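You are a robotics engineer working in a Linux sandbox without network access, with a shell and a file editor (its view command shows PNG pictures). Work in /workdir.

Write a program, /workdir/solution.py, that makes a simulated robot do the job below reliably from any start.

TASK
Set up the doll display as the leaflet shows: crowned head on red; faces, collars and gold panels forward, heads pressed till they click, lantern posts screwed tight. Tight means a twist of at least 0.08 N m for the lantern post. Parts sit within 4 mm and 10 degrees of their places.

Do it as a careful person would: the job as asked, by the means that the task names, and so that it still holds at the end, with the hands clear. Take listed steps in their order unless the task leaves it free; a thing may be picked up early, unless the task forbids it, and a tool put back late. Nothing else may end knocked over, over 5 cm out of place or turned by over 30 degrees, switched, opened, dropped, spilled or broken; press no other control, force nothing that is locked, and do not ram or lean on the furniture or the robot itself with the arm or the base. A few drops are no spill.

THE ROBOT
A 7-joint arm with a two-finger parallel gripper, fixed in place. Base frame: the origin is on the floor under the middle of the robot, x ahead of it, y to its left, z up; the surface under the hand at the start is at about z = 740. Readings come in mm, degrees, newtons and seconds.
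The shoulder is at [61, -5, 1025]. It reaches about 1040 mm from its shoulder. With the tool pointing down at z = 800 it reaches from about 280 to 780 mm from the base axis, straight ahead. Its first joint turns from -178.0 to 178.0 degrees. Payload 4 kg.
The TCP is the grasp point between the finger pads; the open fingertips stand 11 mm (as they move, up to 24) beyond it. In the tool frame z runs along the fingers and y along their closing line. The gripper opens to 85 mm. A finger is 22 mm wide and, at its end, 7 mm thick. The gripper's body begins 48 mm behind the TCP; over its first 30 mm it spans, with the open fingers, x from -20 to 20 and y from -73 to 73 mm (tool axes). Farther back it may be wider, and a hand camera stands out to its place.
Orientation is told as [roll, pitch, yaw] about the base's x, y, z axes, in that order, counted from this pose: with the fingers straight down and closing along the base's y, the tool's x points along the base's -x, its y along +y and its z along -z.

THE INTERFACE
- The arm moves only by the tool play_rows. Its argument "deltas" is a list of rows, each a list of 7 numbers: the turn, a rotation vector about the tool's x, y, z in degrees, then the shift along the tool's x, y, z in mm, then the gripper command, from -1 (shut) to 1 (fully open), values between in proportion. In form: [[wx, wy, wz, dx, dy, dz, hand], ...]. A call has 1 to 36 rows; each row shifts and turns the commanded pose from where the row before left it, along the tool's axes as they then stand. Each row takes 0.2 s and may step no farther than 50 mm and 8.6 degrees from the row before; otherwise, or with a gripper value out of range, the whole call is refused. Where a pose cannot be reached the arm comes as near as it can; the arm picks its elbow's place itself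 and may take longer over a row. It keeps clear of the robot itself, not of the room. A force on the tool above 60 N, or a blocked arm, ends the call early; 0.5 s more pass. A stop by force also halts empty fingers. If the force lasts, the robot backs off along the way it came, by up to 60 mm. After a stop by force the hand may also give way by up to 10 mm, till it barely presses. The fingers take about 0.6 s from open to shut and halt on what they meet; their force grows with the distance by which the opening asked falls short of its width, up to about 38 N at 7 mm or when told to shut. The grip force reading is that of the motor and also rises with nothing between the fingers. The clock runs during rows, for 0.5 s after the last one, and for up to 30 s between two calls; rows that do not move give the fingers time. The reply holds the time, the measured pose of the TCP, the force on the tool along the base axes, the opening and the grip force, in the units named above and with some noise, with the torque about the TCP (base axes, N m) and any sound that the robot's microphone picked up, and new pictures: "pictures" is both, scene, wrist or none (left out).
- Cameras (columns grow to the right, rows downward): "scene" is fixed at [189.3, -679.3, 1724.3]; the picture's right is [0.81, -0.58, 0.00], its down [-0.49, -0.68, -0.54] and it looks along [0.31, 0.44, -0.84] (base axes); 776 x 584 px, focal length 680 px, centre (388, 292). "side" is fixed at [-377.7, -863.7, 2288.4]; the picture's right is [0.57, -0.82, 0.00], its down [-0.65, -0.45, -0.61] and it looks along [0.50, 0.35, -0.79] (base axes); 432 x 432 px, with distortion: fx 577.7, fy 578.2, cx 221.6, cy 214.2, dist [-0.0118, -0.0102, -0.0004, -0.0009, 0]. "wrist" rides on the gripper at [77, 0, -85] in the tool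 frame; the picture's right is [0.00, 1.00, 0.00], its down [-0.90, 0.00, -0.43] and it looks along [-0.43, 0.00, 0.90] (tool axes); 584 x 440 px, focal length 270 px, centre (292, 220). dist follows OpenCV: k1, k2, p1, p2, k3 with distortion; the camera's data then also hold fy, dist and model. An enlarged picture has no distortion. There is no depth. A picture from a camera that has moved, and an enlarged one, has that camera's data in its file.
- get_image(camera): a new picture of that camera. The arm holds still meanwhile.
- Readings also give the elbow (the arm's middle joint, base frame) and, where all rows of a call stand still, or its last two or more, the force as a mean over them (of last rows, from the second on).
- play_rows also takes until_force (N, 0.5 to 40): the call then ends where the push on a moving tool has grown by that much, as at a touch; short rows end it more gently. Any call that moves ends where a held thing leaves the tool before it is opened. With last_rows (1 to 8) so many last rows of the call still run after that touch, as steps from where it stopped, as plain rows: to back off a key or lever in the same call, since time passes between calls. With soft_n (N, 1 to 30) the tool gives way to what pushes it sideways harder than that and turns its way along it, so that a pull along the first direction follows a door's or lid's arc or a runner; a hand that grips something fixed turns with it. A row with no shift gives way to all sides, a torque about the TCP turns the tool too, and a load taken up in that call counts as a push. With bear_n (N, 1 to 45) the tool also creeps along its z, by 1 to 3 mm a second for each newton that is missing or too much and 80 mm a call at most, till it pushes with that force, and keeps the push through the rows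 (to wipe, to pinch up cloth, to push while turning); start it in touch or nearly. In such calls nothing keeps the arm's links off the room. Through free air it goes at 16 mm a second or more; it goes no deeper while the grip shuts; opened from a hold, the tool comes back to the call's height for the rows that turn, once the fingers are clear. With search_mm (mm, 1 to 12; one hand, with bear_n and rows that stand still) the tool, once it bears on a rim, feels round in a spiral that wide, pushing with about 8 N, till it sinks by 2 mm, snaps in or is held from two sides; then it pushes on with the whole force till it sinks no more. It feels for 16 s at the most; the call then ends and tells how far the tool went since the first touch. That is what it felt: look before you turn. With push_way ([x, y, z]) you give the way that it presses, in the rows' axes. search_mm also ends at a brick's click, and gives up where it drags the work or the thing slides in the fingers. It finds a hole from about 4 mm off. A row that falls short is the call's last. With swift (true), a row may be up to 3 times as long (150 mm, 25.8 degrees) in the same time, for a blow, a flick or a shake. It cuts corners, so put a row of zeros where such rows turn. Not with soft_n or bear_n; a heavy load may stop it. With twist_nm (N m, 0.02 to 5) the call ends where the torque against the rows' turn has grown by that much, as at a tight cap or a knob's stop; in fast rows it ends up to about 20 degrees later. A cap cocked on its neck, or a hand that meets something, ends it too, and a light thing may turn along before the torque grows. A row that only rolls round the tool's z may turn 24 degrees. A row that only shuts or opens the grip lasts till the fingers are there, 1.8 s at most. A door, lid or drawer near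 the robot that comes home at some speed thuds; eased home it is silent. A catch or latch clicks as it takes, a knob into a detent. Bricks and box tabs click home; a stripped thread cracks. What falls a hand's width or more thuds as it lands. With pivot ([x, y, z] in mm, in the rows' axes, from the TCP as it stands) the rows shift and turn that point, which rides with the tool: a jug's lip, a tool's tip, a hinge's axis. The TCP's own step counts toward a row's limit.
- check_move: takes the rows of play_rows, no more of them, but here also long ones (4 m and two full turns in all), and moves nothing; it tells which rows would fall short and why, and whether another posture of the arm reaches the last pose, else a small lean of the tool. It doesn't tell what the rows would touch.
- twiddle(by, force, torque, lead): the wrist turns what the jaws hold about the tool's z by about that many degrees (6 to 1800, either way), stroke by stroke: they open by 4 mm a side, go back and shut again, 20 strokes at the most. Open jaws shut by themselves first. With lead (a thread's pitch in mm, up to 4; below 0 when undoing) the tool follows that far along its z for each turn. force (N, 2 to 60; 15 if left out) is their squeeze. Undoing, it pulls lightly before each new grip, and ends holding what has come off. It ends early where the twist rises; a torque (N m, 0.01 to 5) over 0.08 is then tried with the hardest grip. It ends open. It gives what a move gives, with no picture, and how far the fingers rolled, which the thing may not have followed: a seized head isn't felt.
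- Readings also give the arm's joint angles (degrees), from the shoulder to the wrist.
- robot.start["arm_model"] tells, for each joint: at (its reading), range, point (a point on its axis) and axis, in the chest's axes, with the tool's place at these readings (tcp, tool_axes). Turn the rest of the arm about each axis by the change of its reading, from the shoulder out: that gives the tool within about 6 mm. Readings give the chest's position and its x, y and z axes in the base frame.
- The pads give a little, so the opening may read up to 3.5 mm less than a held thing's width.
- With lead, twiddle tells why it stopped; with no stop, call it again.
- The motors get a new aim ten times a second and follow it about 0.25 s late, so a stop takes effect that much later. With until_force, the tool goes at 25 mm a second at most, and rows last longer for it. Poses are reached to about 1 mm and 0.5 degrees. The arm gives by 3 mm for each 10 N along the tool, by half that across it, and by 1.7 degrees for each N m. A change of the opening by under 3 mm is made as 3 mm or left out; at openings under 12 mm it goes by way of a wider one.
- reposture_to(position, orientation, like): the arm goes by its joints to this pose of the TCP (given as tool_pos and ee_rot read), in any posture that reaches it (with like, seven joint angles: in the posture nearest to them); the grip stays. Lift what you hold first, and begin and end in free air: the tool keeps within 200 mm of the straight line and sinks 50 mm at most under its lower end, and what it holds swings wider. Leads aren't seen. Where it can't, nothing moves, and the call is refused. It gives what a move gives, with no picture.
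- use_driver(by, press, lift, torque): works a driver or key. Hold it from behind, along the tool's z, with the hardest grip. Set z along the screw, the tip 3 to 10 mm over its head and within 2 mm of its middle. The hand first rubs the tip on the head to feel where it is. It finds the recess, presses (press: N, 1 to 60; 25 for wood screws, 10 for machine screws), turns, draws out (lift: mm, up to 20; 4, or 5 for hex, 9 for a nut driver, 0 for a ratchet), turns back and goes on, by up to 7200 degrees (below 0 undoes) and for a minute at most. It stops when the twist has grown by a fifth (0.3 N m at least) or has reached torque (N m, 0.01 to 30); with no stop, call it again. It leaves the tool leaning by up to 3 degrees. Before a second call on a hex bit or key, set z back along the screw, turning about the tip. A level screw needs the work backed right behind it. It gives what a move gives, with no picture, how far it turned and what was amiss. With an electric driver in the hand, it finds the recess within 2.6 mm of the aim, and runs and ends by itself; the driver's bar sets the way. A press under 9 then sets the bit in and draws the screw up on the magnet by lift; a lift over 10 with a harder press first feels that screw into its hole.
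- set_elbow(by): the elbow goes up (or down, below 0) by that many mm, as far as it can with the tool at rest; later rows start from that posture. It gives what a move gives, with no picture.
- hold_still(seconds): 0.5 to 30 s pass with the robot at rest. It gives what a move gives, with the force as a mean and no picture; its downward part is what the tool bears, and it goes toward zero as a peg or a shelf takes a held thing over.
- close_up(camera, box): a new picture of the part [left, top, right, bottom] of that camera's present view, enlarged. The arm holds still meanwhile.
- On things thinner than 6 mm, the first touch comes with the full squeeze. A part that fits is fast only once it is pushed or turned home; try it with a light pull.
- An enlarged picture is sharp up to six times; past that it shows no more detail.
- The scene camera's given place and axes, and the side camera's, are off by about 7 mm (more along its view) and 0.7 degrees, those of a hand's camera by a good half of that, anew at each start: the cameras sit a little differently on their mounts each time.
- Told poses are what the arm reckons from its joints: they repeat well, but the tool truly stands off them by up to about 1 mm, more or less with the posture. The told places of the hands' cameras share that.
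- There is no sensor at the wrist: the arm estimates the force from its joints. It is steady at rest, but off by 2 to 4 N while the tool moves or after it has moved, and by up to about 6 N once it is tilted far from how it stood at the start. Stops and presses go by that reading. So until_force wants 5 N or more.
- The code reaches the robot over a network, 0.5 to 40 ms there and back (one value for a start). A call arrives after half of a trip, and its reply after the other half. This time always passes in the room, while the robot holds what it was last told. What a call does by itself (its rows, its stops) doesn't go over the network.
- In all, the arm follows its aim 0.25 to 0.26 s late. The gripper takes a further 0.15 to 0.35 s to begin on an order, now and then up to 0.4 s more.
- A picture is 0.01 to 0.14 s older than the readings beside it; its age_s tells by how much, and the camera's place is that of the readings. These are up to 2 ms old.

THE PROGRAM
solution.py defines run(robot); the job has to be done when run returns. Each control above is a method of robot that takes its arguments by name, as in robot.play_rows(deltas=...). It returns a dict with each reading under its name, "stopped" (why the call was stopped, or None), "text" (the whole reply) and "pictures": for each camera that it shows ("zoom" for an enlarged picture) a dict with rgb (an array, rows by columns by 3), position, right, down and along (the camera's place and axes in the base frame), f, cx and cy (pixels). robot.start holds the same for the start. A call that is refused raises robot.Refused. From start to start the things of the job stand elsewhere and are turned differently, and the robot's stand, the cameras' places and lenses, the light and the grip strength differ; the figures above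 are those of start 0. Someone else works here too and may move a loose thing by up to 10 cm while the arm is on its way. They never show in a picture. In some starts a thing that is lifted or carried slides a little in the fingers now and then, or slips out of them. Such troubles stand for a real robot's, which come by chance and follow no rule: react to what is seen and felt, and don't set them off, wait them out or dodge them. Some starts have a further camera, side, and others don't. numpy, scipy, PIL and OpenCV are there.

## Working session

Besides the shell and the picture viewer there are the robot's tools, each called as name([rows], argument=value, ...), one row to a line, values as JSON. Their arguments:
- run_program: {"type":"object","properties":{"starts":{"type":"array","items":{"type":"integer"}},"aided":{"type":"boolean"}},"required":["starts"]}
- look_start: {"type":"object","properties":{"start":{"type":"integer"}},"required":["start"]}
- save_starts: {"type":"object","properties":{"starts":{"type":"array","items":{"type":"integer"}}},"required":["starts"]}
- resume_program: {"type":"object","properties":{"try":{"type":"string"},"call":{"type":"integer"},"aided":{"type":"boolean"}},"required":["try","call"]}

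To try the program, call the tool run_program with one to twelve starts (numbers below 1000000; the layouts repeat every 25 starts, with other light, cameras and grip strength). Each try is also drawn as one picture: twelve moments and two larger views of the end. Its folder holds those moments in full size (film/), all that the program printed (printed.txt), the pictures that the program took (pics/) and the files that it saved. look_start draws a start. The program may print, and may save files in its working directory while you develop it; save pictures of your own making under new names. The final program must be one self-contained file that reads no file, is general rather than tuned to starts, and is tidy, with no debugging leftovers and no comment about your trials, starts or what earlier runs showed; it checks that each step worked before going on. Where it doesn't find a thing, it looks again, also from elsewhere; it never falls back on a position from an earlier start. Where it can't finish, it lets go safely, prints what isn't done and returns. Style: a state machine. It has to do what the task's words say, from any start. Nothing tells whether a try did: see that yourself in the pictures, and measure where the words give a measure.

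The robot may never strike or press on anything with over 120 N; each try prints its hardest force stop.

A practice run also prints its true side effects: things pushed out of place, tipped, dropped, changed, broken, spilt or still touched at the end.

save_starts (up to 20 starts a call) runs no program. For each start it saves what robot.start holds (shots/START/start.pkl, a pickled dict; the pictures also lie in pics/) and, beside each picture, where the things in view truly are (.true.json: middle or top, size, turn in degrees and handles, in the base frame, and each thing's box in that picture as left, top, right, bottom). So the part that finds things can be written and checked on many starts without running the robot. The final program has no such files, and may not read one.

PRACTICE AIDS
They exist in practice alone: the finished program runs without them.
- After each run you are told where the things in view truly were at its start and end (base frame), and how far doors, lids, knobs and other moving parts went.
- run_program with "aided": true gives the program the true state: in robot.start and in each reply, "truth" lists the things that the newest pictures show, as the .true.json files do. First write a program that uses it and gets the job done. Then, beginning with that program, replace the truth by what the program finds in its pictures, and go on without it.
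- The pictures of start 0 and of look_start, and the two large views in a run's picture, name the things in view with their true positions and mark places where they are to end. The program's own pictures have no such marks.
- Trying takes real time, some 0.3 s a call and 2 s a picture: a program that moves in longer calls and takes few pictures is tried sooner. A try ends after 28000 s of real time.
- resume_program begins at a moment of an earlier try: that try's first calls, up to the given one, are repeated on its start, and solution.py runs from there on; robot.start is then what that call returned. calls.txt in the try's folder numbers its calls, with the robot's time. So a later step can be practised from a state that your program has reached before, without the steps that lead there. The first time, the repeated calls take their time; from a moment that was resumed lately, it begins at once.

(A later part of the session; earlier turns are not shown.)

```bash
cd /workdir && cat src/d_vision.py
```

```text
# ---------------------------------------------------------------------------- seeing
# A colour is told against the table's: log brightness, log red over green, log green over blue.

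COLOUR_AXES = np.array([[1 / 3, 1, 0], [1 / 3, -1, 1], [1 / 3, 0, -1]], np.float32)
COLOURS = {                                    # mean and spread
    "table": ((-0.05, 0.0, 0.01), (0.2, 0.035, 0.04)),
    "white": ((0.25, 0.06, 0.11), (0.22, 0.045, 0.055)),
    "black": ((-1.3, 0.03, 0.04), (0.42, 0.1, 0.08)),
    "wood": ((-0.1, 0.24, 0.36), (0.3, 0.09, 0.09)),
    "gold": ((-0.2, 0.22, 0.6), (0.45, 0.1, 0.22)),
    "gilt": ((-0.25, 0.2, 0.8), (0.3, 0.07, 0.13)),
    "felt": ((-0.74, 0.98, 0.0), (0.25, 0.17, 0.06)),
    "rush": ((-0.32, -0.03, 0.45), (0.22, 0.04, 0.08)),
    "red": ((-0.8, 1.1, 0.12), (0.45, 0.45, 0.15)),
    "blue": ((-0.7, -0.28, -0.45), (0.4, 0.17, 0.2)),
    "green": ((-0.7, -0.42, 0.5), (0.32, 0.2, 0.14)),
    "pink": ((0.0, 0.46, -0.05), (0.27, 0.13, 0.06)),
    "bark": ((-1.0, 0.22, 0.15), (0.35, 0.1, 0.1)),
}
TABLE_COLOUR = np.array(COLOURS["table"])


def likeness(colours, model):
    """From 0 to 1, how well colours go with a mean and a spread."""
    distance = np.sum(((colours - model[..., 0, :]) / model[..., 1, :]) ** 2, axis=-1)
    return 1 / (1 + (distance / 6) ** 2)


class View:
    """A picture of the hand camera, with the pose of the tool and the opening of the fingers."""

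    def __init__(self, picture, tool, gap, mount):
        self.rgb = cv2.GaussianBlur(picture["rgb"].astype(np.float32), (0, 0), 0.7)
        self.focal, self.centre = picture["f"], np.array([picture["cx"], picture["cy"]]) - 0.5
        self.size = np.array(self.rgb.shape[1::-1])
        self.tool, self.grains, self.colours = tool, {}, None
        self.set_mount(mount)
        self.fingers = [Box(high - low, "black", shift(*(low + high)[:2] / 2 * [1, side], low[2]))
                        for low, high in hand_boxes(gap)[:4] for side in (-1, 1)]
        self.open = ~self.covered([apply(tool @ box.pose, box.corners) for box in self.fingers])

    def set_mount(self, mount):
        self.pose = self.tool @ mount
        self.local, self.eye = inverse(self.pose), self.pose[:3, 3]

    def project(self, points, local=None):
        seen = apply(self.local if local is None else local, points)
        return self.centre + self.focal * seen[..., :2] / np.maximum(seen[..., 2:], 1)

    def scale(self, point):
        """Pixels for each mm at a point."""
        return self.focal / np.linalg.norm(point - self.eye)

    def covered(self, clouds):
        """The pixels within the hulls of these clouds of points."""
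        mask = np.zeros(self.rgb.shape[:2], np.uint8)
        for cloud in clouds:
            cv2.fillConvexPoly(mask, cv2.convexHull(self.project(cloud).clip(-9000, 9000).astype(np.int32)), 1)
        return mask > 0

    def cells(self, points):
        """The indices of the pixels at points, and which of the points are in the picture."""
        pixels = self.project(points).round().astype(int)
        inside = ((pixels >= 3) & (pixels < self.size - 3)).all(axis=-1)
        return (pixels[..., 1] * inside, pixels[..., 0] * inside), inside

    def shows(self, points, things):
        """Which points are in the picture and hidden neither by the fingers nor by these things."""
        shown = self.cells(points)[1]
        for solids, pose in [(self.fingers, self.tool)] + [(thing.kind.shape.solids, thing.pose) for thing in things]:
            local = inverse(pose)
            shown[shown] = ~hidden(solids, apply(local, points[shown]), apply(local, self.eye))
        return shown

    def table_tone(self, things=()):
        """The colour of the table in this picture, if enough of it shows."""
        x, y = np.mgrid[-900:900:7.0, -900:900:7.0].reshape(2, -1)
        near = (np.hypot(x, y) > 250) & (np.hypot(x, y) < 900)
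        cells, inside = self.cells(np.c_[x + SHOULDER[0], y, 0 * x + TABLE_Z][near])
        bare = self.open & ~self.covered([apply(thing.pose, thing.kind.shape.hull) for thing in things])
        tones = self.rgb[cells][inside & bare[cells]]
        grey = (np.ptp(np.log(tones + 8), axis=1) < 0.35) & (tones.mean(axis=1) > 50)
        return np.median(tones[grey], axis=0) if grey.sum() > max(40, 0.15 * len(tones)) else None

    def set_tone(self, tone):
        self.tone = tone
        self.colours = np.log((self.rgb / tone.astype(np.float32) + 0.06) / 1.06) @ COLOUR_AXES

    def grain(self, blur):
        """For each pixel, the direction across the edges near it (as a doubled angle) and how clear it is."""
        blur = 2 ** (round(2 * np.log2(np.clip(blur, 0.7, 12))) / 2)
        if blur not in self.grains:
            levels = cv2.GaussianBlur(self.colours * np.float32([1, 0.7, 0.7]), (0, 0), 0.5 * blur)
            dy, dx = (blur * np.gradient(levels, axis=k) for k in (0, 1))
            xx, yy, xy = (cv2.GaussianBlur(np.sum(a * b, axis=-1), (0, 0), 0.7 * blur)
                          for a, b in ((dx, dx), (dy, dy), (dx, dy)))
            self.grains[blur] = (xx - yy + 2j * xy) / (xx + yy + 0.06 ** 2)
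        return self.grains[blur]

    def normals(self, points, tangents):
        along = unit(self.project(points + 0.1 * tangents) - self.project(points))
        return np.c_[-along[:, 1], along[:, 0]]

    def find_edges(self, points, tangents, reach):
        """Looks across the edges of a model for those of the picture, up to so many pixels away.
        Gives which were found, their pixels and their normals."""
        pixels, normals = self.project(points), self.normals(points, tangents)
        offsets = np.arange(-np.ceil(reach) - 1.5, np.ceil(reach) + 1.6, 0.5)
        profiles = 0
        for side in (-1.5, 0, 1.5):
            grid = (pixels + side * normals[:, ::-1] * [1, -1])[:, None] + offsets[:, None] * normals[:, None]
            profiles += cv2.remap(self.rgb, *np.moveaxis(grid, -1, 0).astype(np.float32), cv2.INTER_CUBIC) / 3
        slopes = np.linalg.norm(profiles[:, 2:] - profiles[:, :-2], axis=-1)
        left, middle, right, offsets = slopes[:, :-2], slopes[:, 1:-1], slopes[:, 2:], offsets[2:-2]
        merit = (middle >= left) * (middle > right) * (middle > 4) * middle * np.exp(-(offsets / reach) ** 2)
        best = np.arange(len(points)), merit.argmax(axis=1)
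        curvature = np.minimum(left - 2 * middle + right, -1e-6)[best]
        offset = offsets[best[1]] + 0.25 * (left - right)[best] / curvature
        return (merit[best] > 0) & (abs(offset) < reach), pixels + offset[:, None] * normals, normals


class Patches:
    """Spots of known colour on a thing and on what it holds, in its frame."""

    def __init__(self, thing, riders=(), view=None, others=()):
        """Given a view, they are only those that show in it."""
        spacing = 2.0 ** np.round(np.log2(thing.kind.shape.radius / 11))
        rows, materials = [], []
        for member, place in [(thing, np.eye(4))] + [(rider, rider.place) for rider in riders]:
            points, normals, areas, names = member.kind.shape.surface(spacing)
            rows.append(np.c_[apply(place, points), normals @ place[:3, :3].T, areas])
            materials += list(names)
        rows, materials = np.vstack(rows), np.array(materials)
        keep = materials != "any"
        if view is None:
            keep &= RANDOM.random(len(rows)) < 250 / len(rows)
        else:
            points = apply(thing.pose, rows[:, :3])
            facing = np.sum(rows[:, 3:6] @ thing.pose[:3, :3].T * unit(view.eye - points), axis=1)
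            keep &= facing > 0.2
            total = rows[keep, 6] @ facing[keep]
            keep[keep] = view.shows(points[keep], [thing, *riders, *others])
            self.share = rows[keep, 6] @ facing[keep] / total
        self.points, self.normals, self.areas = rows[keep, :3], rows[keep, 3:6], rows[keep, 6]
        self.models = np.array([COLOURS[name] for name in materials[keep]], np.float32).reshape(-1, 2, 3)
        self.sighted = view is not None

    def agreement(self, poses, view):
        """For each pose, the sum of how well the colours agree, and the sum of the weights."""
        points = self.points @ poses[:, :3, :3].swapaxes(1, 2) + poses[:, None, :3, 3]
        facing = np.sum(self.normals @ poses[:, :3, :3].swapaxes(1, 2) * unit(view.eye - points), axis=-1)
        cells, inside = view.cells(points)
        weights = self.areas * np.maximum(facing - 0.15, 0) * (inside & (view.open[cells] | self.sighted))
        colours = view.colours[cells]
        merit = likeness(colours, self.models) - 0.5 * likeness(colours, TABLE_COLOUR)
        return np.array([np.sum(weights * merit, axis=1), np.sum(weights, axis=1)])


class Sight:
    """What a view should show of a thing near its present pose."""

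    def __init__(self, thing, view, things):
        others = [other for other in things if other is not thing and may_hide(other, thing, view.eye)]
        riders = [other for other in things if other.holder is thing]
        self.view, self.patches = view, Patches(thing, riders, view, others)
        points, tangents = thing.kind.shape.edges(apply(inverse(thing.pose), view.eye))
        shown = view.shows(apply(thing.pose, points), others)
        self.points, self.tangents = points[shown], tangents[shown]
        self.scale, self.turned = view.scale(thing.centre), self.tangents @ thing.pose[:3, :3].T
        self.across = (view.normals(apply(thing.pose, self.points), self.turned) @ [1, -1j]) ** 2

    def merit(self, poses, blur):
        """For each pose, how well the colours and how well the edges (blurred by so many mm) agree."""
        agreed, weight = self.patches.agreement(poses, self.view)
        step = len(self.points) // 250 + 1
        cells, inside = self.view.cells(self.points[::step] @ poses[:, :3, :3].swapaxes(1, 2) + poses[:, None, :3, 3])
        edges = np.real(self.view.grain(blur * self.scale)[cells] * self.across[::step]) * inside
        return np.array([agreed / np.maximum(weight, 1e-6), edges.mean(axis=1)])

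    def match(self, pose, reach):
        """The model's points that have an edge in the picture, with its pixels and normals."""
        found, pixels, normals = self.view.find_edges(apply(pose, self.points), self.turned, reach)
        return self.points[found], pixels[found], normals[found]


def may_hide(other, thing, eye):
    a, b = other.centre - eye, thing.centre - eye
    widths = [np.degrees(np.arcsin(min(1, t.kind.shape.radius / np.linalg.norm(ray)))) for t, ray in ((other, a), (thing, b))]
    return angle_between(a, b) < sum(widths) or max(widths) == 90


def by_sight(thing, views):
    """The views, with those first that show a thing whole and large."""
    def worth(view):
        cells, inside = view.cells(apply(thing.pose, thing.kind.shape.hull))
        return np.mean(inside & view.open[cells]) ** 2 * view.scale(thing.centre)

    return sorted(views, key=worth, reverse=True)


def sights(thing, views, things, most):
    seen = [Sight(thing, view, things) for view in by_sight(thing, views)[:most + 1]]
    seen = [sight for sight in seen if sight.patches.share > 0.15 and len(sight.points) > 12]
    return sorted(seen, key=lambda sight: -sight.patches.share * sight.scale)[:most]


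def fit(thing, views, things, spread, frame=None, most=3):
    """Moves a thing to where its model agrees best with the views, and tells how well, from 0 to 1.
    spread tells how far off it may be along and about the axes of the frame."""
    frame = free_frame(thing) if frame is None else frame
    spread, rest = np.array(spread) + 1e-4, inverse(frame) @ thing.pose
    radius = thing.kind.shape.radius

    def at(steps):
        return frame @ motion(steps) @ rest

    step, scatter = np.zeros(6), np.diag(spread ** 2)
    for stage in range(3):
        seen = sights(thing, views, things, most)
        if not seen:
            return 0.0
        weights = np.array([sight.patches.share for sight in seen])
        weights /= weights.sum()
        blur = max(0.3, 0.4 * max(*spread[:3], np.radians(max(spread[3:])) * radius / 2) / 4 ** stage)
        for _ in range(5 * (stage < 2)):
            steps = step + RANDOM.normal(size=(90, 6)) @ np.linalg.cholesky(scatter).T
            merit = sum(w * sight.merit(at(steps), blur).sum(axis=0) for w, sight in zip(weights, seen))
            best = steps[np.argsort(0.01 * np.sum((steps / spread) ** 2, axis=1) - merit)[:12]]
            step, scatter = best.mean(axis=0), 0.3 * scatter + 0.9 * np.cov(best.T)
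        thing.pose = at(step)
    for reach in (1.0, 0.7, 0.5, 0.4):
        information, pull = np.diag(spread ** -2), -step / spread ** 2
        poses = at(step + np.vstack([np.zeros(6), 0.01 * np.eye(6)]))
        for sight in seen:
            span = reach * max(3.5, 1.5 * sight.scale)
            points, pixels, normals = sight.match(poses[0], span)
            misses = np.array([np.sum((pixels - sight.view.project(apply(pose, points))) * normals, axis=1) for pose in poses])
            slopes = (misses[0] - misses[1:]) / 0.01
            trust = 1 / (1 + (3 * misses[0] / span) ** 2) ** 2 / span ** 2
            information += slopes * trust @ slopes.T
            pull += slopes * trust @ misses[0]
        step = step + np.linalg.solve(information, pull)
    thing.pose = at(step)
    merit = sum(w * sight.merit(thing.pose[None], 0.4)[:, 0] for w, sight in zip(weights, seen))
    DEBUG.append(merit)
    return np.sqrt(np.prod(np.maximum(merit, 0)))


def free_frame(thing):
    """An upright frame at the point about which a thing turns; its x runs along the axis of one that lies."""
    pivot = apply(thing.pose, (0, 0, thing.kind.grips[-1].height)) if thing.kind.grips else thing.centre
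    return shift(*pivot) @ turn("z", heading(thing.pose[:3, 2 if 30 < lean(thing.pose) < 150 else 0]))


def leeway(thing, shift_by, turn_by):
    """The spread for fitting a thing that rests on something."""
    if 30 < lean(thing.pose) < 150:
        rolls = thing.kind.period == 360 and thing.kind is not PANEL
        return shift_by, shift_by, 0.5, 2 * turn_by * rolls, 1.0 + 0.5 * turn_by * rolls, turn_by
    return shift_by, shift_by, 0.3, 0, 0, turn_by * (thing.kind.period > 0)


def ground(point, things):
    """The height of the flat top that lies under a point."""
    for thing in things:
        if thing.kind in (PLINTH, BLOCK):
            x, y, _ = apply(inverse(thing.pose), point)
            if (np.abs([x, y]) < thing.kind.shape.bounds[1, :2]).all():
                return thing.pose[2, 3] + (20 if thing.kind is BLOCK else 0)
    return TABLE_Z


def mismatch(kind, a, b):
    """The angle between two poses of a part, as far as it shows."""
    yaws = np.arange(0, 360, kind.period or 360)
    if kind.period == 0:
        return angle_between(a[:3, 2], b[:3, 2])
    return min(np.linalg.norm(difference(a @ turn("z", yaw), b)[3:]) for yaw in yaws)


def recognise(thing, views, things, rests, reach):
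    """Fits a thing that is near its present place, in any of these ways of resting and turned anyhow."""
    kind, (x, y, _) = thing.kind, thing.centre
    count = 500 * min(len(rests), 6) * (3 if kind.period else 1)
    rests = np.array([shift(*-apply(rest, kind.shape.centre)[:2]) @ rest for rest in rests])
    steps = np.zeros((count, 6)) + [x, y, ground(thing.centre, [other for other in things if other is not thing]), 0, 0, 0]
    steps[:, :2] += RANDOM.normal(0, reach, (count, 2))
    steps[:, 5] = RANDOM.uniform(-180, 180, count)
    poses = motion(steps) @ rests[RANDOM.integers(len(rests), size=count)]
    patches = Patches(thing, [other for other in things if other.holder is thing])
    agreed, weight = sum(patches.agreement(poses, view) for view in by_sight(thing, views)[:3])
    merit = agreed / (weight + 0.1 * weight.max() + 1e-6)
    tried, results = [], [(0.0, thing.pose)]
    for k in np.argsort(-merit)[:200]:
        if len(tried) < 4 and merit[k] > max(0.15, 0.8 * merit.max()) and all(mismatch(kind, poses[k], pose) > 40 for pose in tried):
            thing.pose = poses[k]
            tried.append(poses[k])
            results.append((fit(thing, views, things, leeway(thing, 1 + reach / 2, 12)), thing.pose))
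    quality, thing.pose = max(results, key=lambda result: result[0])
    return quality


def look_of(kind):
    """The material that shows most from above, the radius of its patch and its height."""
    points, normals, areas, materials = kind.shape.surface(4.0)
    areas = areas * np.maximum(normals @ kind.rests[0][2, :3], 0)
    name = max(COLOURS, key=lambda name: areas[materials == name].sum())
    areas = areas * (materials == name)
    return name, np.sqrt(areas.sum() / np.pi), np.average(apply(kind.rests[0], points)[:, 2], weights=areas)


def spots(kind, views, things, count):
    """Places where a patch of a kind's colour stands apart and is none of the known things."""
    name, radius, height = look_of(kind)
    grid = np.moveaxis(np.mgrid[-150:1050:4.0, -1000:1000:4.0, TABLE_Z + height:TABLE_Z + height + 1], 0, -1)[:, :, 0]
    sums = np.zeros((3,) + grid.shape[:2])
    for view in views:
        cells, inside = view.cells(grid)
        inside &= view.open[cells]
        cells = cells[0][inside], cells[1][inside]
        colours = view.colours[cells]
        known = likeness(colours, TABLE_COLOUR)
        for thing in things:
            on = view.covered([apply(thing.pose, thing.kind.shape.hull)])[cells]
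            known[on] = np.maximum(known[on], likeness(colours[on], np.array(COLOURS[look_of(thing.kind)[0]])))
        sums[:, inside] += [likeness(colours, np.array(COLOURS[name])) * (1 - known), known, np.ones(len(known))]
    patch, known = sums[:2] / np.maximum(sums[2], 1)
    inner, outer = 2 * radius / 4, 2 * (kind.shape.radius + 20) / 4
    response = ndimage.gaussian_filter(patch, inner / 4) * ndimage.uniform_filter(known, int(outer)) ** 2
    peaks = (response == ndimage.maximum_filter(response, int(outer / 2))) & (response > 0.01)
    return grid[peaks][np.argsort(-response[peaks])][:count]


def overlap(thing, things):
    """The share of a thing's surface that lies within other things."""
    points = apply(thing.pose, thing.kind.shape.surface(4.0)[0][::3])
    points = (points + thing.centre) / 2
    return np.mean(np.any([solid.contains(apply(inverse(other.pose), points))
                           for other in things for solid in other.kind.shape.solids] + [points[:, 2] < TABLE_Z], axis=0))


def with_contents(thing):
    """A thing as it is first found, with what it holds."""
    return [thing] + [Thing(PANEL, slot, thing) for slot in RACK_SLOTS if thing.kind is RACK]


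def discover(kinds, views, things, usual=True):
    """Looks for one thing of each of these kinds, and adds those that it finds to the known things."""
    options = []
    for kind in dict.fromkeys(kinds):
        for spot in spots(kind, views, things, kinds.count(kind) + len(kinds) + 1):
            thing = Thing(kind, shift(*spot[:2] - apply(kind.rests[0], kind.shape.centre)[:2], TABLE_Z) @ kind.rests[0])
            rests = kind.rests[:kind.usual] if usual else kind.rests
            options.append((recognise(thing, views, things + with_contents(thing), rests, 2 + kind.shape.radius / 5), thing))
            DEBUG2.append((kind.name, options[-1][0], thing.centre, DEBUG[-1]))
    kinds = list(kinds)
    for quality, thing in sorted(options, key=lambda option: -option[0]):
        if quality > FAIR and thing.kind in kinds and overlap(thing, things) < 0.2:
            kinds.remove(thing.kind)
            things += with_contents(thing)


def calibrate(plinth, views):
    """The camera's true mount on the hand, from views of the plinth."""
    matches = []
    for view in views:
        seen = Thing(PLINTH, plinth.pose)
        if fit(seen, [view], [], (5, 5, 5, 0.4, 0.4, 1)) > FAIR:
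            sight = Sight(seen, view, [])
            if sight.patches.share > 0.5:
                matches.append((view, *sight.match(seen.pose, 1.5)))
    if len(matches) < 3:
        raise Trouble("the plinth did not show well enough to calibrate the camera")

    def model(x):
        return CAMERA @ motion(x[:6]), nudged(plinth.pose, [*x[6:9], 0, 0, x[9]])

    def misses(x):
        mount, pose = model(x)
        rows = [np.sum((pixels - view.project(points, inverse(view.tool @ mount) @ pose)) * normals, axis=1)
                for view, points, pixels, normals in matches]
        return np.concatenate(rows + [x / [1, 1, 1, 0.1, 0.1, 0.1, 9, 9, 0.1, 9]])

    x = least_squares(misses, np.zeros(10), loss="soft_l1").x
    DEBUG2.append((x, len(matches), np.median(abs(misses(x)))))
    return model(x)


FAIR = 0.3
RANDOM = np.random.default_rng(0)
DEBUG = []
DEBUG2 = []
```

```bash
cd /workdir && cat dev/lib.py dev/v1.py dev/e10.py dev/x1.py dev/mk.sh dev/util.py dev/e9.py dev/fake.py; ls runs
```

```text
import sys,time;sys.path.insert(0,'/workdir/dev')
from util import *
for f in sorted(glob.glob('/workdir/src/[a-e]_*.py')): exec(compile(open(f).read(),f,'exec'))
np.set_printoptions(precision=2,suppress=True,linewidth=170)
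KN={'doll plinth':PLINTH,'screen panel':PANEL,'rush mat':MAT,'blue doll body':BLUE_BODY,'red doll body':RED_BODY,'tree tub':TUB,'green toy tree':GREEN_TREE,'pink toy tree':PINK_TREE,'lantern globe':GLOBE,'capped doll head':CAPPED_HEAD,'lantern post':POST}
def draw(view,things,scale=1.0,names=False):
    im=cv2.resize(view.rgb[:,:,::-1].astype(np.uint8),None,fx=scale,fy=scale,interpolation=cv2.INTER_CUBIC).copy()
    for t in things:
        if apply(view.local,t.centre)[2]<20: continue
        X=apply(t.pose,t.kind.shape.edges(apply(inverse(t.pose),view.eye))[0]);X=X[view.shows(X,[o for o in things if o is not t and may_hide(o,t,view.eye)])]
        for p in (view.project(X)+.5)*scale-.5: cv2.circle(im,tuple(np.round(p*16).astype(int)),9,(255,255,0),-1,cv2.LINE_AA,4)
        if names and len(X): cv2.putText(im,t.kind.name[:7],tuple((view.project(t.centre)*scale+[10,-10]).astype(int)),0,0.4,(0,255,255),1,cv2.LINE_AA)
    return im
exec(open('/workdir/dev/lib.py').read())
for i in map(int,sys.argv[1:]):
    L=pickle.load(open(f'/workdir/runs/018_start{i}/log.pkl','rb'));t0=time.time()
    views=[View(l['pic'],l['pose'],l['gap'],CAMERA) for l in L]
    tones=[v.table_tone() for v in views];med=np.median([t for t in tones if t is not None],0)
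    for v,t in zip(views,tones): v.set_tone(med if t is None else t)
    things=[];DEBUG2.clear();discover([PLINTH],views[:9],things);t1=time.time()
    mount,things[0].pose=calibrate(things[0],views);print(i,'cal',*DEBUG2.pop(),'z',things[0].pose[2,3].round(2));t2=time.time()
    for v in views: v.set_mount(mount)
    for ks in ([LEAFLET],[RACK],[BLOCK],[MAT,MAT],[BLUE_BODY],[RED_BODY],[GREEN_TREE],[PINK_TREE],[GLOBE,GLOBE],[TUB,TUB],[POST,POST],[CAPPED_HEAD,CROWNED_HEAD]): discover(ks,views,things)
    print('  time',round(t1-t0,1),round(t2-t1,1),round(time.time()-t2,1),len(things))
    D={}
    for n,q,c,m in DEBUG2: D.setdefault(n,[]).append(round(q,2))
    print('  ',{n[:10]:[float(x) for x in q] for n,q in D.items()})
    out=[]
    for x in truth(i):
        k=KN[x['name']];c=[t for t in things if t.kind is k]
        if not c: out.append(k.name+' MISSING');continue
        t=min(c,key=lambda t:np.linalg.norm(t.centre-x['centre']));e=(t.centre-x['centre'])[:2]
        dy=wrap(heading(t.pose[:3,0])-x['yaw'],k.period) if k.period and lean(t.pose)<30 else wrap(heading(t.pose[:3,2])-x['yaw']) if lean(t.pose)>30 else 0
        out.append('%s %.1f,%.1f,%d'%(k.name.split()[-1],*e,dy))
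    print('  ',' | '.join(out))
    sheet([draw(views[j],things,1.3,True) for j in (0,1,2,3,7,8)],f'/workdir/tmp/s{i}.png',2)
    pickle.dump(([(t.kind.name,t.pose) for t in things],mount),open(f'/workdir/tmp/w{i}.pkl','wb'))
def viewpoint(target, distance, tilt, spin=0.0):
    tool = tool_at((0, 0, 0), heading(target - SHOULDER) + 180, tilt) @ turn("z", spin)
    return shift(*(target - apply(tool @ CAMERA, distance * unit(np.array([0, -0.3, 1.0]))))) @ tool
def ring(r,az): return np.array([60+r*np.cos(np.radians(az)),r*np.sin(np.radians(az)),740])
SURVEY=[viewpoint(ring(730,az),440,25) for az in (-45,-15,15,45,75)]+[viewpoint(ring(450,az),420,10) for az in (65,30,-5,-40)]
def run(robot):
    t0=time.time();a=A(robot)
    try:
        a.go(raised(a.pose,1110-a.pose[2,3]));a.show('up')
        az=np.clip(heading(a.pose[:3,3]-SHOULDER),-45,75);a.reposture(tool_at(ring(480,az)+[0,0,370],az+180,20));a.show('rep')
        for P in SURVEY:
            a.follow(swing(a.aim,P));a.snap('survey')
        pl=[t for t in robot.start.get('truth',[{'name':'doll plinth','centre':[560,0,0]}]) if t['name']=='doll plinth']
        c=np.r_[pl[0]['centre'][:2],764] if pl else ring(560,10)
        for spin,tilt in ((-85,10),(85,10),(0,35)):
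            P=next(P for P in (viewpoint(c,290,t,spin) for t in (tilt,20,30,40)) if np.isfinite(strain(P)))
            a.follow(swing(a.aim,P));a.snap('cal');a.show('cal',P)
        print('real',time.time()-t0)
    finally: a.dump()
import time,pickle
def tip(g): return fingertip(g)
class A(Arm):
    log=[]
    def snap(s,tag,X=None,rad=0):
        if X is None: p=s.robot.get_image(camera='wrist')['pictures']['wrist']
        else:
            L=apply(inverse(s.pose@CAMERA),X);u,v=269.5*L[:2]/L[2]+[292,220];h=max(37,269.5*rad/L[2])
            p=s.robot.close_up(camera='wrist',box=[int(x) for x in (max(0,u-h*4/3),max(0,v-h),min(584,u+h*4/3),min(440,v+h))])['pictures']['zoom']
        s.log.append(dict(tag=tag,pic=p,pose=s.pose,gap=s.gap,q=s.joints))
    def show(s,tag,target=None):
        r=s.reply
        print(tag,'t',r['clock'],'' if target is None else np.round(difference(s.pose,target),1),'F',r['contact_force'],'T',r['torque'],'gap',r['finger_gap'],'q3',r['joint angles'][2],'STOP '+str(r['stopped'])[:70] if r['stopped'] else '',[ (k,v) for k,v in r.items() if not k.startswith('stopped') and k not in ('text','clock','tool_pos','ee_rot','contact_force','torque','finger_gap','grasp_force','joint angles','elbow','chest position','chest axes','pictures','truth',"joints allow a turn about the tool's z of")])
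    def dump(s): pickle.dump(s.log,open('log.pkl','wb'))
def scene(a,X,rad,tag):
    p=pickle.load(open('/workdir/shots/0/start.pkl','rb'))['pictures']['scene'];d=np.array(X)-p['position'];z=d@p['along'];u=p['cx']+p['f']*(d@p['right'])/z;v=p['cy']+p['f']*(d@p['down'])/z;h=max(49,p['f']*rad/z)
    q=a.robot.close_up(camera='scene',box=[int(x) for x in (max(0,u-h*4/3),max(0,v-h),u+h*4/3,v+h)])['pictures']['zoom'];a.log.append(dict(tag=tag,pic=q,pose=a.pose,gap=a.gap))
def rad(k): return np.linalg.norm(k.shape.bounds[1]-k.shape.bounds[0])/2+4
def others(th): return [x for x in W.values() if x is not th]
def take(a,n,goals,look=True):
    th=W[n];k=th.kind;p=plan_transfer(th,goals,others(th));print('==',n,p.grasp.grip.width,round(p.grasp.yaw),p.grasp.pitch,p.grasp.depth,p.gaps)
    a.opening=p.gaps[0];a.follow(route(a.aim,raised(th.pose@p.grasp.pose,APPROACH),Obstacles(W.values()),max(a.gap,p.gaps[0])))
    if look:
        a.snap(n+' pre',th.centre,rad(k));F=shift(*th.centre)
        th.pose=refine(k.shape,th.pose,[mkview(a.log[-1])],F,(3,3,0,0,0,3 if k.period or lean(th.pose)>45 else 0),reaches=(16,12,8,6,4,3,2,2),tag=n+' pre')
    G=th.pose@p.grasp.pose;a.go(raised(G,20),stride=20);a.go(G,stride=5,until_force=8);a.show(' down',G);a.set_fingers(0);a.show(' grip');rel=inverse(a.pose)@th.pose
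    a.go(raised(a.aim,APPROACH),stride=25);return th,p,rel
def carry(a,n,th,p,rel,lead,host='plinth'):
    k=th.kind;H=W[host];seat=inverse(H.pose)@p.goal
    a.follow(route(a.aim,raised(p.goal@inverse(rel),lead+HOVER),Obstacles(others(th)),a.gap,Thing(k,rel)))
    a.snap(n+' host');H.pose=refine(H.kind.shape,H.pose,[mkview(a.log[-1])],H.pose,(5,5,0,0,0,3),reaches=(5,4,3,2,2,1.5),others=[(k.shape,a.pose@rel)]+[(t.kind.shape,t.pose) for t in others(th) if t is not H],tag=n+' host')
    g=np.array([0,0,p.grasp.grip.height]);P=a.pose@rel;a.snap(n+' held',apply(P,k.shape.bounds.mean(0)),rad(k));F=a.pose.copy();F[:3,3]=apply(P,g)
    rel=inverse(a.pose)@refine(k.shape,P,[mkview(a.log[-1])],F,(3,1,3,2,4,2),reaches=(16,12,8,6,4,3,2,2),tag=n+' held')
    goal=toward(a.pose@rel,H.pose@seat,k.period);return goal,goal@inverse(rel),rel
def insert(a,D,lead,force=7):
    a.go(raised(D,lead+3),stride=10);a.show(' above',raised(D,lead+3));a.go(raised(D,-4),stride=2.5,until_force=force);a.show(' ins',D)
def leave(a,th,goal,p):
    a.set_fingers(p.gaps[1]);a.go(raised(a.aim,APPROACH),stride=20);th.pose=goal
def save(a): a.dump();dump_over();pickle.dump({n:t.pose for n,t in W.items()},open('world.pkl','wb'))
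def restore(run):
    for n,P in pickle.load(open('/workdir/runs/%03d_start0/world.pkl'%run,'rb')).items(): W[n].pose=P
cd /workdir; cat src/a_geometry.py src/b_parts.py src/c_arm.py src/e_plan.py dev/w0.py dev/fit1.py dev/x1.py dev/$1.py > solution.py
import json,cv2,numpy as np,sys,pickle,glob,os
sys.path.insert(0,'/workdir/dev')
from sheet import sheet
def load(f):
    f=f[:-4] if f.endswith('.png') else f
    p=json.load(open(f+'.json'))
    for k in ('position','right','down','along'): p[k]=np.array(p[k])
    p['rgb']=cv2.imread(f+'.png')[:,:,::-1].copy()
    return p
def truth(i):
    return json.load(open(f'/workdir/shots/{i%25}/pics/000_scene.true.json'))['things']
def save(f,rgb): cv2.imwrite(f,np.ascontiguousarray(rgb[:,:,::-1]))
def run(robot):
    t0=time.time();a=A(robot);a.opening=36
    try:
        a.go(raised(a.pose,120));a.reposture(tool_at(a.pose[:3,3],170))
        H=W['plinth'];a.snap('host');H.pose=refine(H.kind.shape,H.pose,[mkview(a.log[-1])],H.pose,(5,5,0,0,0,3),reaches=(5,4,3,2,2,1.5))
        W['post1'].pose=H.pose@STUDS[1]
        for n,seat in (('tub1',DOWELS[0]),('mat1',PEGS[0]),('blue',STEPS[2][0][1]),('cap',STEPS[3][0][1]),('globe1',STEPS[4][1][1]),('green',STEPS[4][2][1]),('panel2',SLOTS[1])):
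            k=W[n].kind
            th,p,rel=take(a,n,alike(k,H.pose@seat))
            goal,D,rel=carry(a,n,th,p,rel,k.lead);insert(a,D,k.lead)
            if n in('cap','green','panel2','blue'):
                for f in (12,20,32):
                    a.go(raised(a.aim,-10),stride=1.5,until_force=f,rest=0);a.show('  push %d'%f,D)
                    if n!='cap': break
                a.go(raised(a.aim,2));a.show('  relax',D)
            scene(a,goal[:3,3]+[0,0,20],70,n+' in');leave(a,th,goal,p)
            a.snap(n+' free',th.centre,rad(k));refine(k.shape,th.pose,[mkview(a.log[-1])],th.pose,(1,1,4,2,2,3 if k.period else 0),tag=n+' free')
        print('real',time.time()-t0)
    finally: save(a)
# kinematic stand-in for dry runs of experiments
import sys,runpy,pickle,numpy as np,os
from scipy.spatial.transform import Rotation as Ro
os.makedirs('/workdir/tmp/fake',exist_ok=True);os.chdir('/workdir/tmp/fake')
M=runpy.run_path('/workdir/solution.py');g=M['run'].__globals__
class R:
    def __init__(s):
        s.start=pickle.load(open('/workdir/shots/0/start.pkl','rb'));s.gap=85;s.put(s.start['tool_pos'],s.start['ee_rot'])
    def put(s,p,e): s.T=g['shift'](*p);s.T[:3,:3]=Ro.from_euler('xyz',e,degrees=True).as_matrix()@g['FLIP'][:3,:3]
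    def rep(s):
        q=g['posture'](s.T)
        if q is None: print('UNREACHABLE',s.T[:3,3]);q=np.zeros(6)
        return {'clock':0,'tool_pos':list(s.T[:3,3]),'ee_rot':list(Ro.from_matrix((s.T@g['FLIP'])[:3,:3]).as_euler('xyz',degrees=True)),'contact_force':0,'torque':0,'finger_gap':s.gap,'grasp_force':0,'joint angles':list(np.insert(q,2,0)),'stopped':None,'text':''}
    def play_rows(s,deltas,**k):
        for d in deltas: s.T=s.T@g['motion'](np.r_[d[3:6],d[:3]]);s.gap=max(10,(d[6]+1)*42.5);s.rep()
        return s.rep()
    def reposture_to(s,position,orientation,like=None): s.put(position,orientation);return s.rep()
    def twiddle(s,**k): return s.rep()
    def hold_still(s,**k): return s.rep()
    def get_image(s,camera): return {'pictures':{camera:s.start['pictures'][camera]}}
    def close_up(s,camera,box): return {'pictures':{'zoom':s.start['pictures'][camera]}}
g['refine']=lambda shape,pose,*a,**k:pose;g['dump_over']=lambda:0;g['A'].show=lambda *a:0
M['run'](R())
003_start0
004_start0
005_start0
006_start0
007_start0
008_start0
009_start0
010_start0
011_start0
012_start0
013_start0
014_start0
015_start0
016_start0
017_start0
018_start1
018_start13
018_start14
018_start15
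018_start19
018_start22
018_start3
018_start6
```

```bash
cd /workdir && export OMP_NUM_THREADS=1 && (python dev/v1.py 1 3 6 13 > tmp/o1.txt 2>&1 & python dev/v1.py 14 15 19 22 > tmp/o2.txt 2>&1; wait; cat tmp/o1.txt tmp/o2.txt)
```

```text
1 cal [ 5.12 -1.71 -2.79 -0.13 -0.53 -0.27  1.77 -0.06  0.37  0.16] 9 0.25383116341166007 z 764.41
  time 2.2 2.0 55.4 21
   {'plinth': [0.74, 0.0], 'leaflet': [0.49], 'rack': [0.44, 0.42, 0.56], 'block': [0.84, 0.37, 0.0], 'mat': [0.75, 0.73, 0.0, 0.0, 0.0], 'blue body': [0.56, 0.0, 0.0], 'red body': [0.62, 0.09, 0.55], 'green tree': [0.73, 0.0, 0.0], 'pink tree': [0.74, 0.0, 0.0], 'lantern gl': [0.67, 0.62, 0.19, 0.18, 0.04], 'tub': [0.8, 0.75, 0.1, 0.11, 0.0], 'lantern po': [0.57, 0.6, 0.15, 0.13, 0.0], 'capped hea': [0.6, 0.48, 0.0, 0.0], 'crowned he': [0.41, 0.63, 0.0, 0.04]}
   plinth -0.2,-0.4,0 | panel 0.2,-0.7,0 | panel 0.3,-1.3,0 | panel 0.4,-0.9,0 | mat -0.6,0.9,0 | body 0.1,-0.1,0 | tub -0.5,0.3,0 | tree -0.3,0.0,0 | globe -0.0,-0.8,0 | mat -0.2,-0.2,0 | body 0.6,-0.2,1 | tub 0.2,0.3,0 | tree 0.2,0.5,0 | globe -0.3,-0.2,0 | head -0.9,-0.0,39 | post -0.4,0.0,0
3 cal [  0.22  -0.19 -10.78   0.19  -0.18  -0.09   2.04   4.43   2.1   -0.07] 7 0.2748975463174617 z 766.35
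  time 1.6 1.4 45.2 21
   {'plinth': [0.58, 0.0], 'leaflet': [0.34], 'rack': [0.48, 0.41, 0.45], 'block': [0.37, 0.0, 0.35], 'mat': [0.66, 0.74, 0.0, 0.0, 0.0], 'blue body': [0.57, 0.0, 0.0], 'red body': [0.6, 0.11, 0.27], 'green tree': [0.67, 0.06, 0.0], 'pink tree': [0.67, 0.0, 0.0], 'lantern gl': [0.68, 0.71, 0.0, 0.16, 0.09], 'tub': [0.74, 0.72, 0.12, 0.11, 0.12], 'lantern po': [0.56, 0.15, 0.56, 0.3, 0.0], 'capped hea': [0.48, 0.65, 0.0, 0.17], 'crowned he': [0.62, 0.55, 0.0, 0.08]}
   plinth 0.2,-0.9,0 | panel 394.1,-349.0,158 | panel 375.1,-395.0,158 | panel 391.1,-405.3,158 | mat 0.3,0.7,0 | body -0.7,-1.4,4 | tub 0.5,-0.7,0 | tree 1.5,0.1,0 | globe 0.5,-0.5,0 | mat 0.3,-0.4,0 | body 0.0,-0.3,4 | tub 0.6,-1.6,0 | tree 1.2,0.3,0 | globe -0.2,-0.9,0 | head 0.9,0.0,38 | post 0.3,-0.6,0
6 cal [-1.64  4.   -9.45 -0.16  0.26  0.2  -1.48 -0.6  -0.18  0.43] 7 0.26580601658918335 z 763.66
  time 2.2 1.3 40.6 20
   {'plinth': [0.58, 0.0, 0.0], 'leaflet': [0.55, 0.0], 'rack': [0.39, 0.52, 0.45], 'block': [0.83, 0.0, 0.41], 'mat': [0.73, 0.66, 0.0, 0.0, 0.0], 'blue body': [0.54, 0.0, 0.0], 'red body': [0.0, 0.0, 0.44], 'green tree': [0.69, 0.27, 0.0], 'pink tree': [0.71, 0.0, 0.0], 'lantern gl': [0.69, 0.69, 0.0, 0.0, 0.26], 'tub': [0.79, 0.77, 0.11, 0.06, 0.0], 'lantern po': [0.17, 0.13, 0.49, 0.49, 0.0], 'capped hea': [0.56, 0.4, 0.0, 0.0], 'crowned he': [0.46, 0.56, 0.0, 0.0]}
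   plinth -1.0,-0.3,0 | panel -0.3,-1.2,0 | panel -0.3,-0.9,0 | panel -0.4,-0.7,0 | mat -1.0,-1.2,0 | body -1.3,-2.3,-3 | tub -0.7,-0.7,0 | tree -1.4,0.1,0 | globe -1.1,-0.4,0 | mat -0.9,-0.8,0 | red body MISSING | tub -0.6,-0.1,0 | tree -0.8,-0.5,0 | globe -1.1,-0.6,0 | head -1.3,0.3,39 | post -1.8,0.0,1
13 cal [-0.89  0.67 -0.5   0.2  -0.57 -0.27  0.72  4.94  1.79  0.03] 8 0.436347040560523 z 765.95
  time 1.4 2.0 53.4 19
   {'plinth': [0.75, 0.0], 'leaflet': [0.56], 'rack': [0.44, 0.27, 0.42], 'block': [0.0, 0.28, 0.13], 'mat': [0.61, 0.69, 0.0, 0.0, 0.0], 'blue body': [0.48, 0.0, 0.0], 'red body': [0.1, 0.54, 0.0], 'green tree': [0.7, 0.0, 0.25], 'pink tree': [0.67, 0.16, 0.0], 'lantern gl': [0.72, 0.66, 0.16, 0.0, 0.0], 'tub': [0.78, 0.73, 0.06, 0.12, 0.0], 'lantern po': [0.18, 0.13, 0.55, 0.0, 0.0], 'capped hea': [0.58, 0.46, 0.1, 0.0], 'crowned he': [0.61, 0.46, 0.08, 0.0]}
   plinth -1.1,0.1,0 | panel 13.7,-513.8,-172 | panel 13.7,-507.1,-172 | panel 14.7,-500.5,-172 | mat -2.2,0.4,0 | body -1.8,1.4,-56 | tub -2.3,-0.8,0 | tree -1.0,-0.9,0 | globe -1.7,-0.5,0 | mat -0.8,-0.4,0 | body -1.2,0.5,0 | tub -2.4,0.6,0 | tree -0.8,-0.7,0 | globe 0.6,-0.1,0 | head -0.1,0.7,39 | post -0.8,0.1,0
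14 cal [-1.06  4.4  -7.11  0.5   0.26 -0.19  1.66  0.53  0.93  0.22] 6 0.3513930576387776 z 764.77
  time 2.3 1.7 55.7 20
   {'plinth': [0.58, 0.0], 'leaflet': [0.0], 'rack': [0.46, 0.52, 0.39], 'block': [0.85, 0.0, 0.31], 'mat': [0.75, 0.68, 0.0, 0.0, 0.0], 'blue body': [0.52, 0.0, 0.0], 'red body': [0.61, 0.09, 0.33], 'green tree': [0.71, 0.07, 0.0], 'pink tree': [0.7, 0.0, 0.0], 'lantern gl': [0.72, 0.72, 0.17, 0.0, 0.16], 'tub': [0.75, 0.77, 0.1, 0.05, 0.0], 'lantern po': [0.18, 0.53, 0.11, 0.0, 0.55], 'capped hea': [0.48, 0.63, 0.21, 0.04], 'crowned he': [0.66, 0.55, 0.2, 0.0]}
   plinth -0.1,-0.3,0 | panel 0.5,0.8,0 | panel 0.6,0.6,0 | panel 0.6,0.4,0 | mat -0.3,-0.5,0 | body 0.6,-0.5,-3 | tub -0.2,-0.9,0 | tree 0.1,-1.1,0 | globe -0.4,-0.1,0 | mat -0.2,1.7,0 | body -0.1,0.3,1 | tub -0.5,0.2,0 | tree 0.6,0.0,0 | globe 0.2,-0.8,0 | head -0.3,0.2,39 | post -0.5,-0.1,-1
15 cal [-4.87 -0.5   6.05 -0.15 -0.02 -0.04 -0.81  4.15 -0.02  0.26] 5 0.29072254348463283 z 764.34
  time 1.7 1.4 41.9 20
   {'plinth': [0.64, 0.0], 'leaflet': [0.37], 'rack': [0.35, 0.4, 0.49], 'block': [0.76, 0.0, 0.35], 'mat': [0.72, 0.72, 0.0, 0.0, 0.0], 'blue body': [0.5, 0.0, 0.0], 'red body': [0.57, 0.25, 0.0], 'green tree': [0.68, 0.17, 0.0], 'pink tree': [0.71, 0.0, 0.0], 'lantern gl': [0.72, 0.67, 0.13, 0.15, 0.16], 'tub': [0.74, 0.76, 0.12, 0.07, 0.25], 'lantern po': [0.54, 0.59, 0.14, 0.0, 0.07], 'capped hea': [0.46, 0.17, 0.06, 0.0], 'crowned he': [0.58, 0.0, 0.39, 0.06]}
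   plinth 0.2,0.3,0 | panel 0.1,-0.3,0 | panel 0.6,-0.6,0 | panel 1.1,-1.0,0 | mat -0.6,-0.6,0 | body -0.4,-0.1,0 | tub 0.3,-0.2,0 | tree -0.4,-0.5,0 | globe -0.2,0.2,0 | mat 0.6,-0.0,0 | body 0.5,-0.1,3 | tub 0.3,-0.2,0 | tree 0.5,-1.1,0 | globe -0.4,-1.1,0 | capped head MISSING | post -0.5,-0.6,-1
19 cal [ 1.19 -2.8   1.73 -0.46 -0.05 -0.04 -1.35 -0.56  0.11 -0.03] 8 0.27953172275405086 z 764.92
  time 2.6 1.2 41.3 20
   {'plinth': [0.74, 0.74], 'leaflet': [0.39, 0.61, 0.07], 'rack': [0.49, 0.39, 0.0], 'block': [0.37, 0.0, 0.0], 'mat': [0.72, 0.72, 0.0, 0.0, 0.0], 'blue body': [0.47, 0.0, 0.0], 'red body': [0.15, 0.61, 0.23], 'green tree': [0.71, 0.0, 0.0], 'pink tree': [0.69, 0.0, 0.0], 'lantern gl': [0.68, 0.68, 0.16, 0.09, 0.13], 'tub': [0.74, 0.74, 0.31, 0.12, 0.34], 'lantern po': [0.6, 0.27, 0.0, 0.17, 0.0], 'capped hea': [0.54, 0.53, 0.2, 0.22], 'crowned he': [0.67, 0.39, 0.17, 0.26]}
   plinth 0.4,0.0,0 | panel -2.6,-484.2,1 | panel -2.6,-483.1,1 | panel -2.6,-482.1,1 | mat 0.2,0.7,0 | body 0.6,-0.7,-1 | tub 0.4,-0.5,0 | tree -0.3,-0.5,0 | globe -0.3,-0.7,0 | mat 0.3,-0.2,0 | body 0.0,-0.3,3 | tub 0.8,0.5,0 | tree -0.2,-0.5,0 | globe -0.1,-0.1,0 | head -0.2,-0.1,39 | post 147.5,-174.6,-145
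22 cal [ 4.64 -1.9   2.44  0.29 -0.2  -0.38  2.7  -0.02  1.68  0.11] 7 0.2989086287621775 z 765.87
  time 2.0 1.7 54.8 20
   {'plinth': [0.61, 0.0], 'leaflet': [0.58, 0.0], 'rack': [0.47, 0.38, 0.51], 'block': [0.77, 0.32, 0.0], 'mat': [0.76, 0.72, 0.0, 0.0, 0.0], 'blue body': [0.55, 0.15, 0.0], 'red body': [0.57, 0.15, 0.27], 'green tree': [0.68, 0.0, 0.0], 'pink tree': [0.68, 0.0, 0.15], 'lantern gl': [0.67, 0.68, 0.21, 0.0, 0.1], 'tub': [0.73, 0.72, 0.04, 0.1, 0.0], 'lantern po': [0.27, 0.24, 0.1, 0.31, 0.23], 'capped hea': [0.37, 0.41, 0.0, 0.0], 'crowned he': [0.56, 0.35, 0.14, 0.28]}
   plinth -0.3,-0.5,0 | panel -1.5,0.3,0 | panel -0.9,0.1,0 | panel -1.3,-0.1,0 | mat -0.5,-0.2,0 | body -1.2,-0.3,1 | tub -0.2,-0.5,0 | tree 0.4,0.8,0 | globe 0.2,-0.3,0 | mat -0.9,-0.4,0 | body -0.4,0.3,2 | tub -0.1,-0.4,0 | tree 0.6,1.4,0 | globe -0.7,-0.3,0 | head 193.5,-219.9,109 | post -20.8,344.6,-3
```

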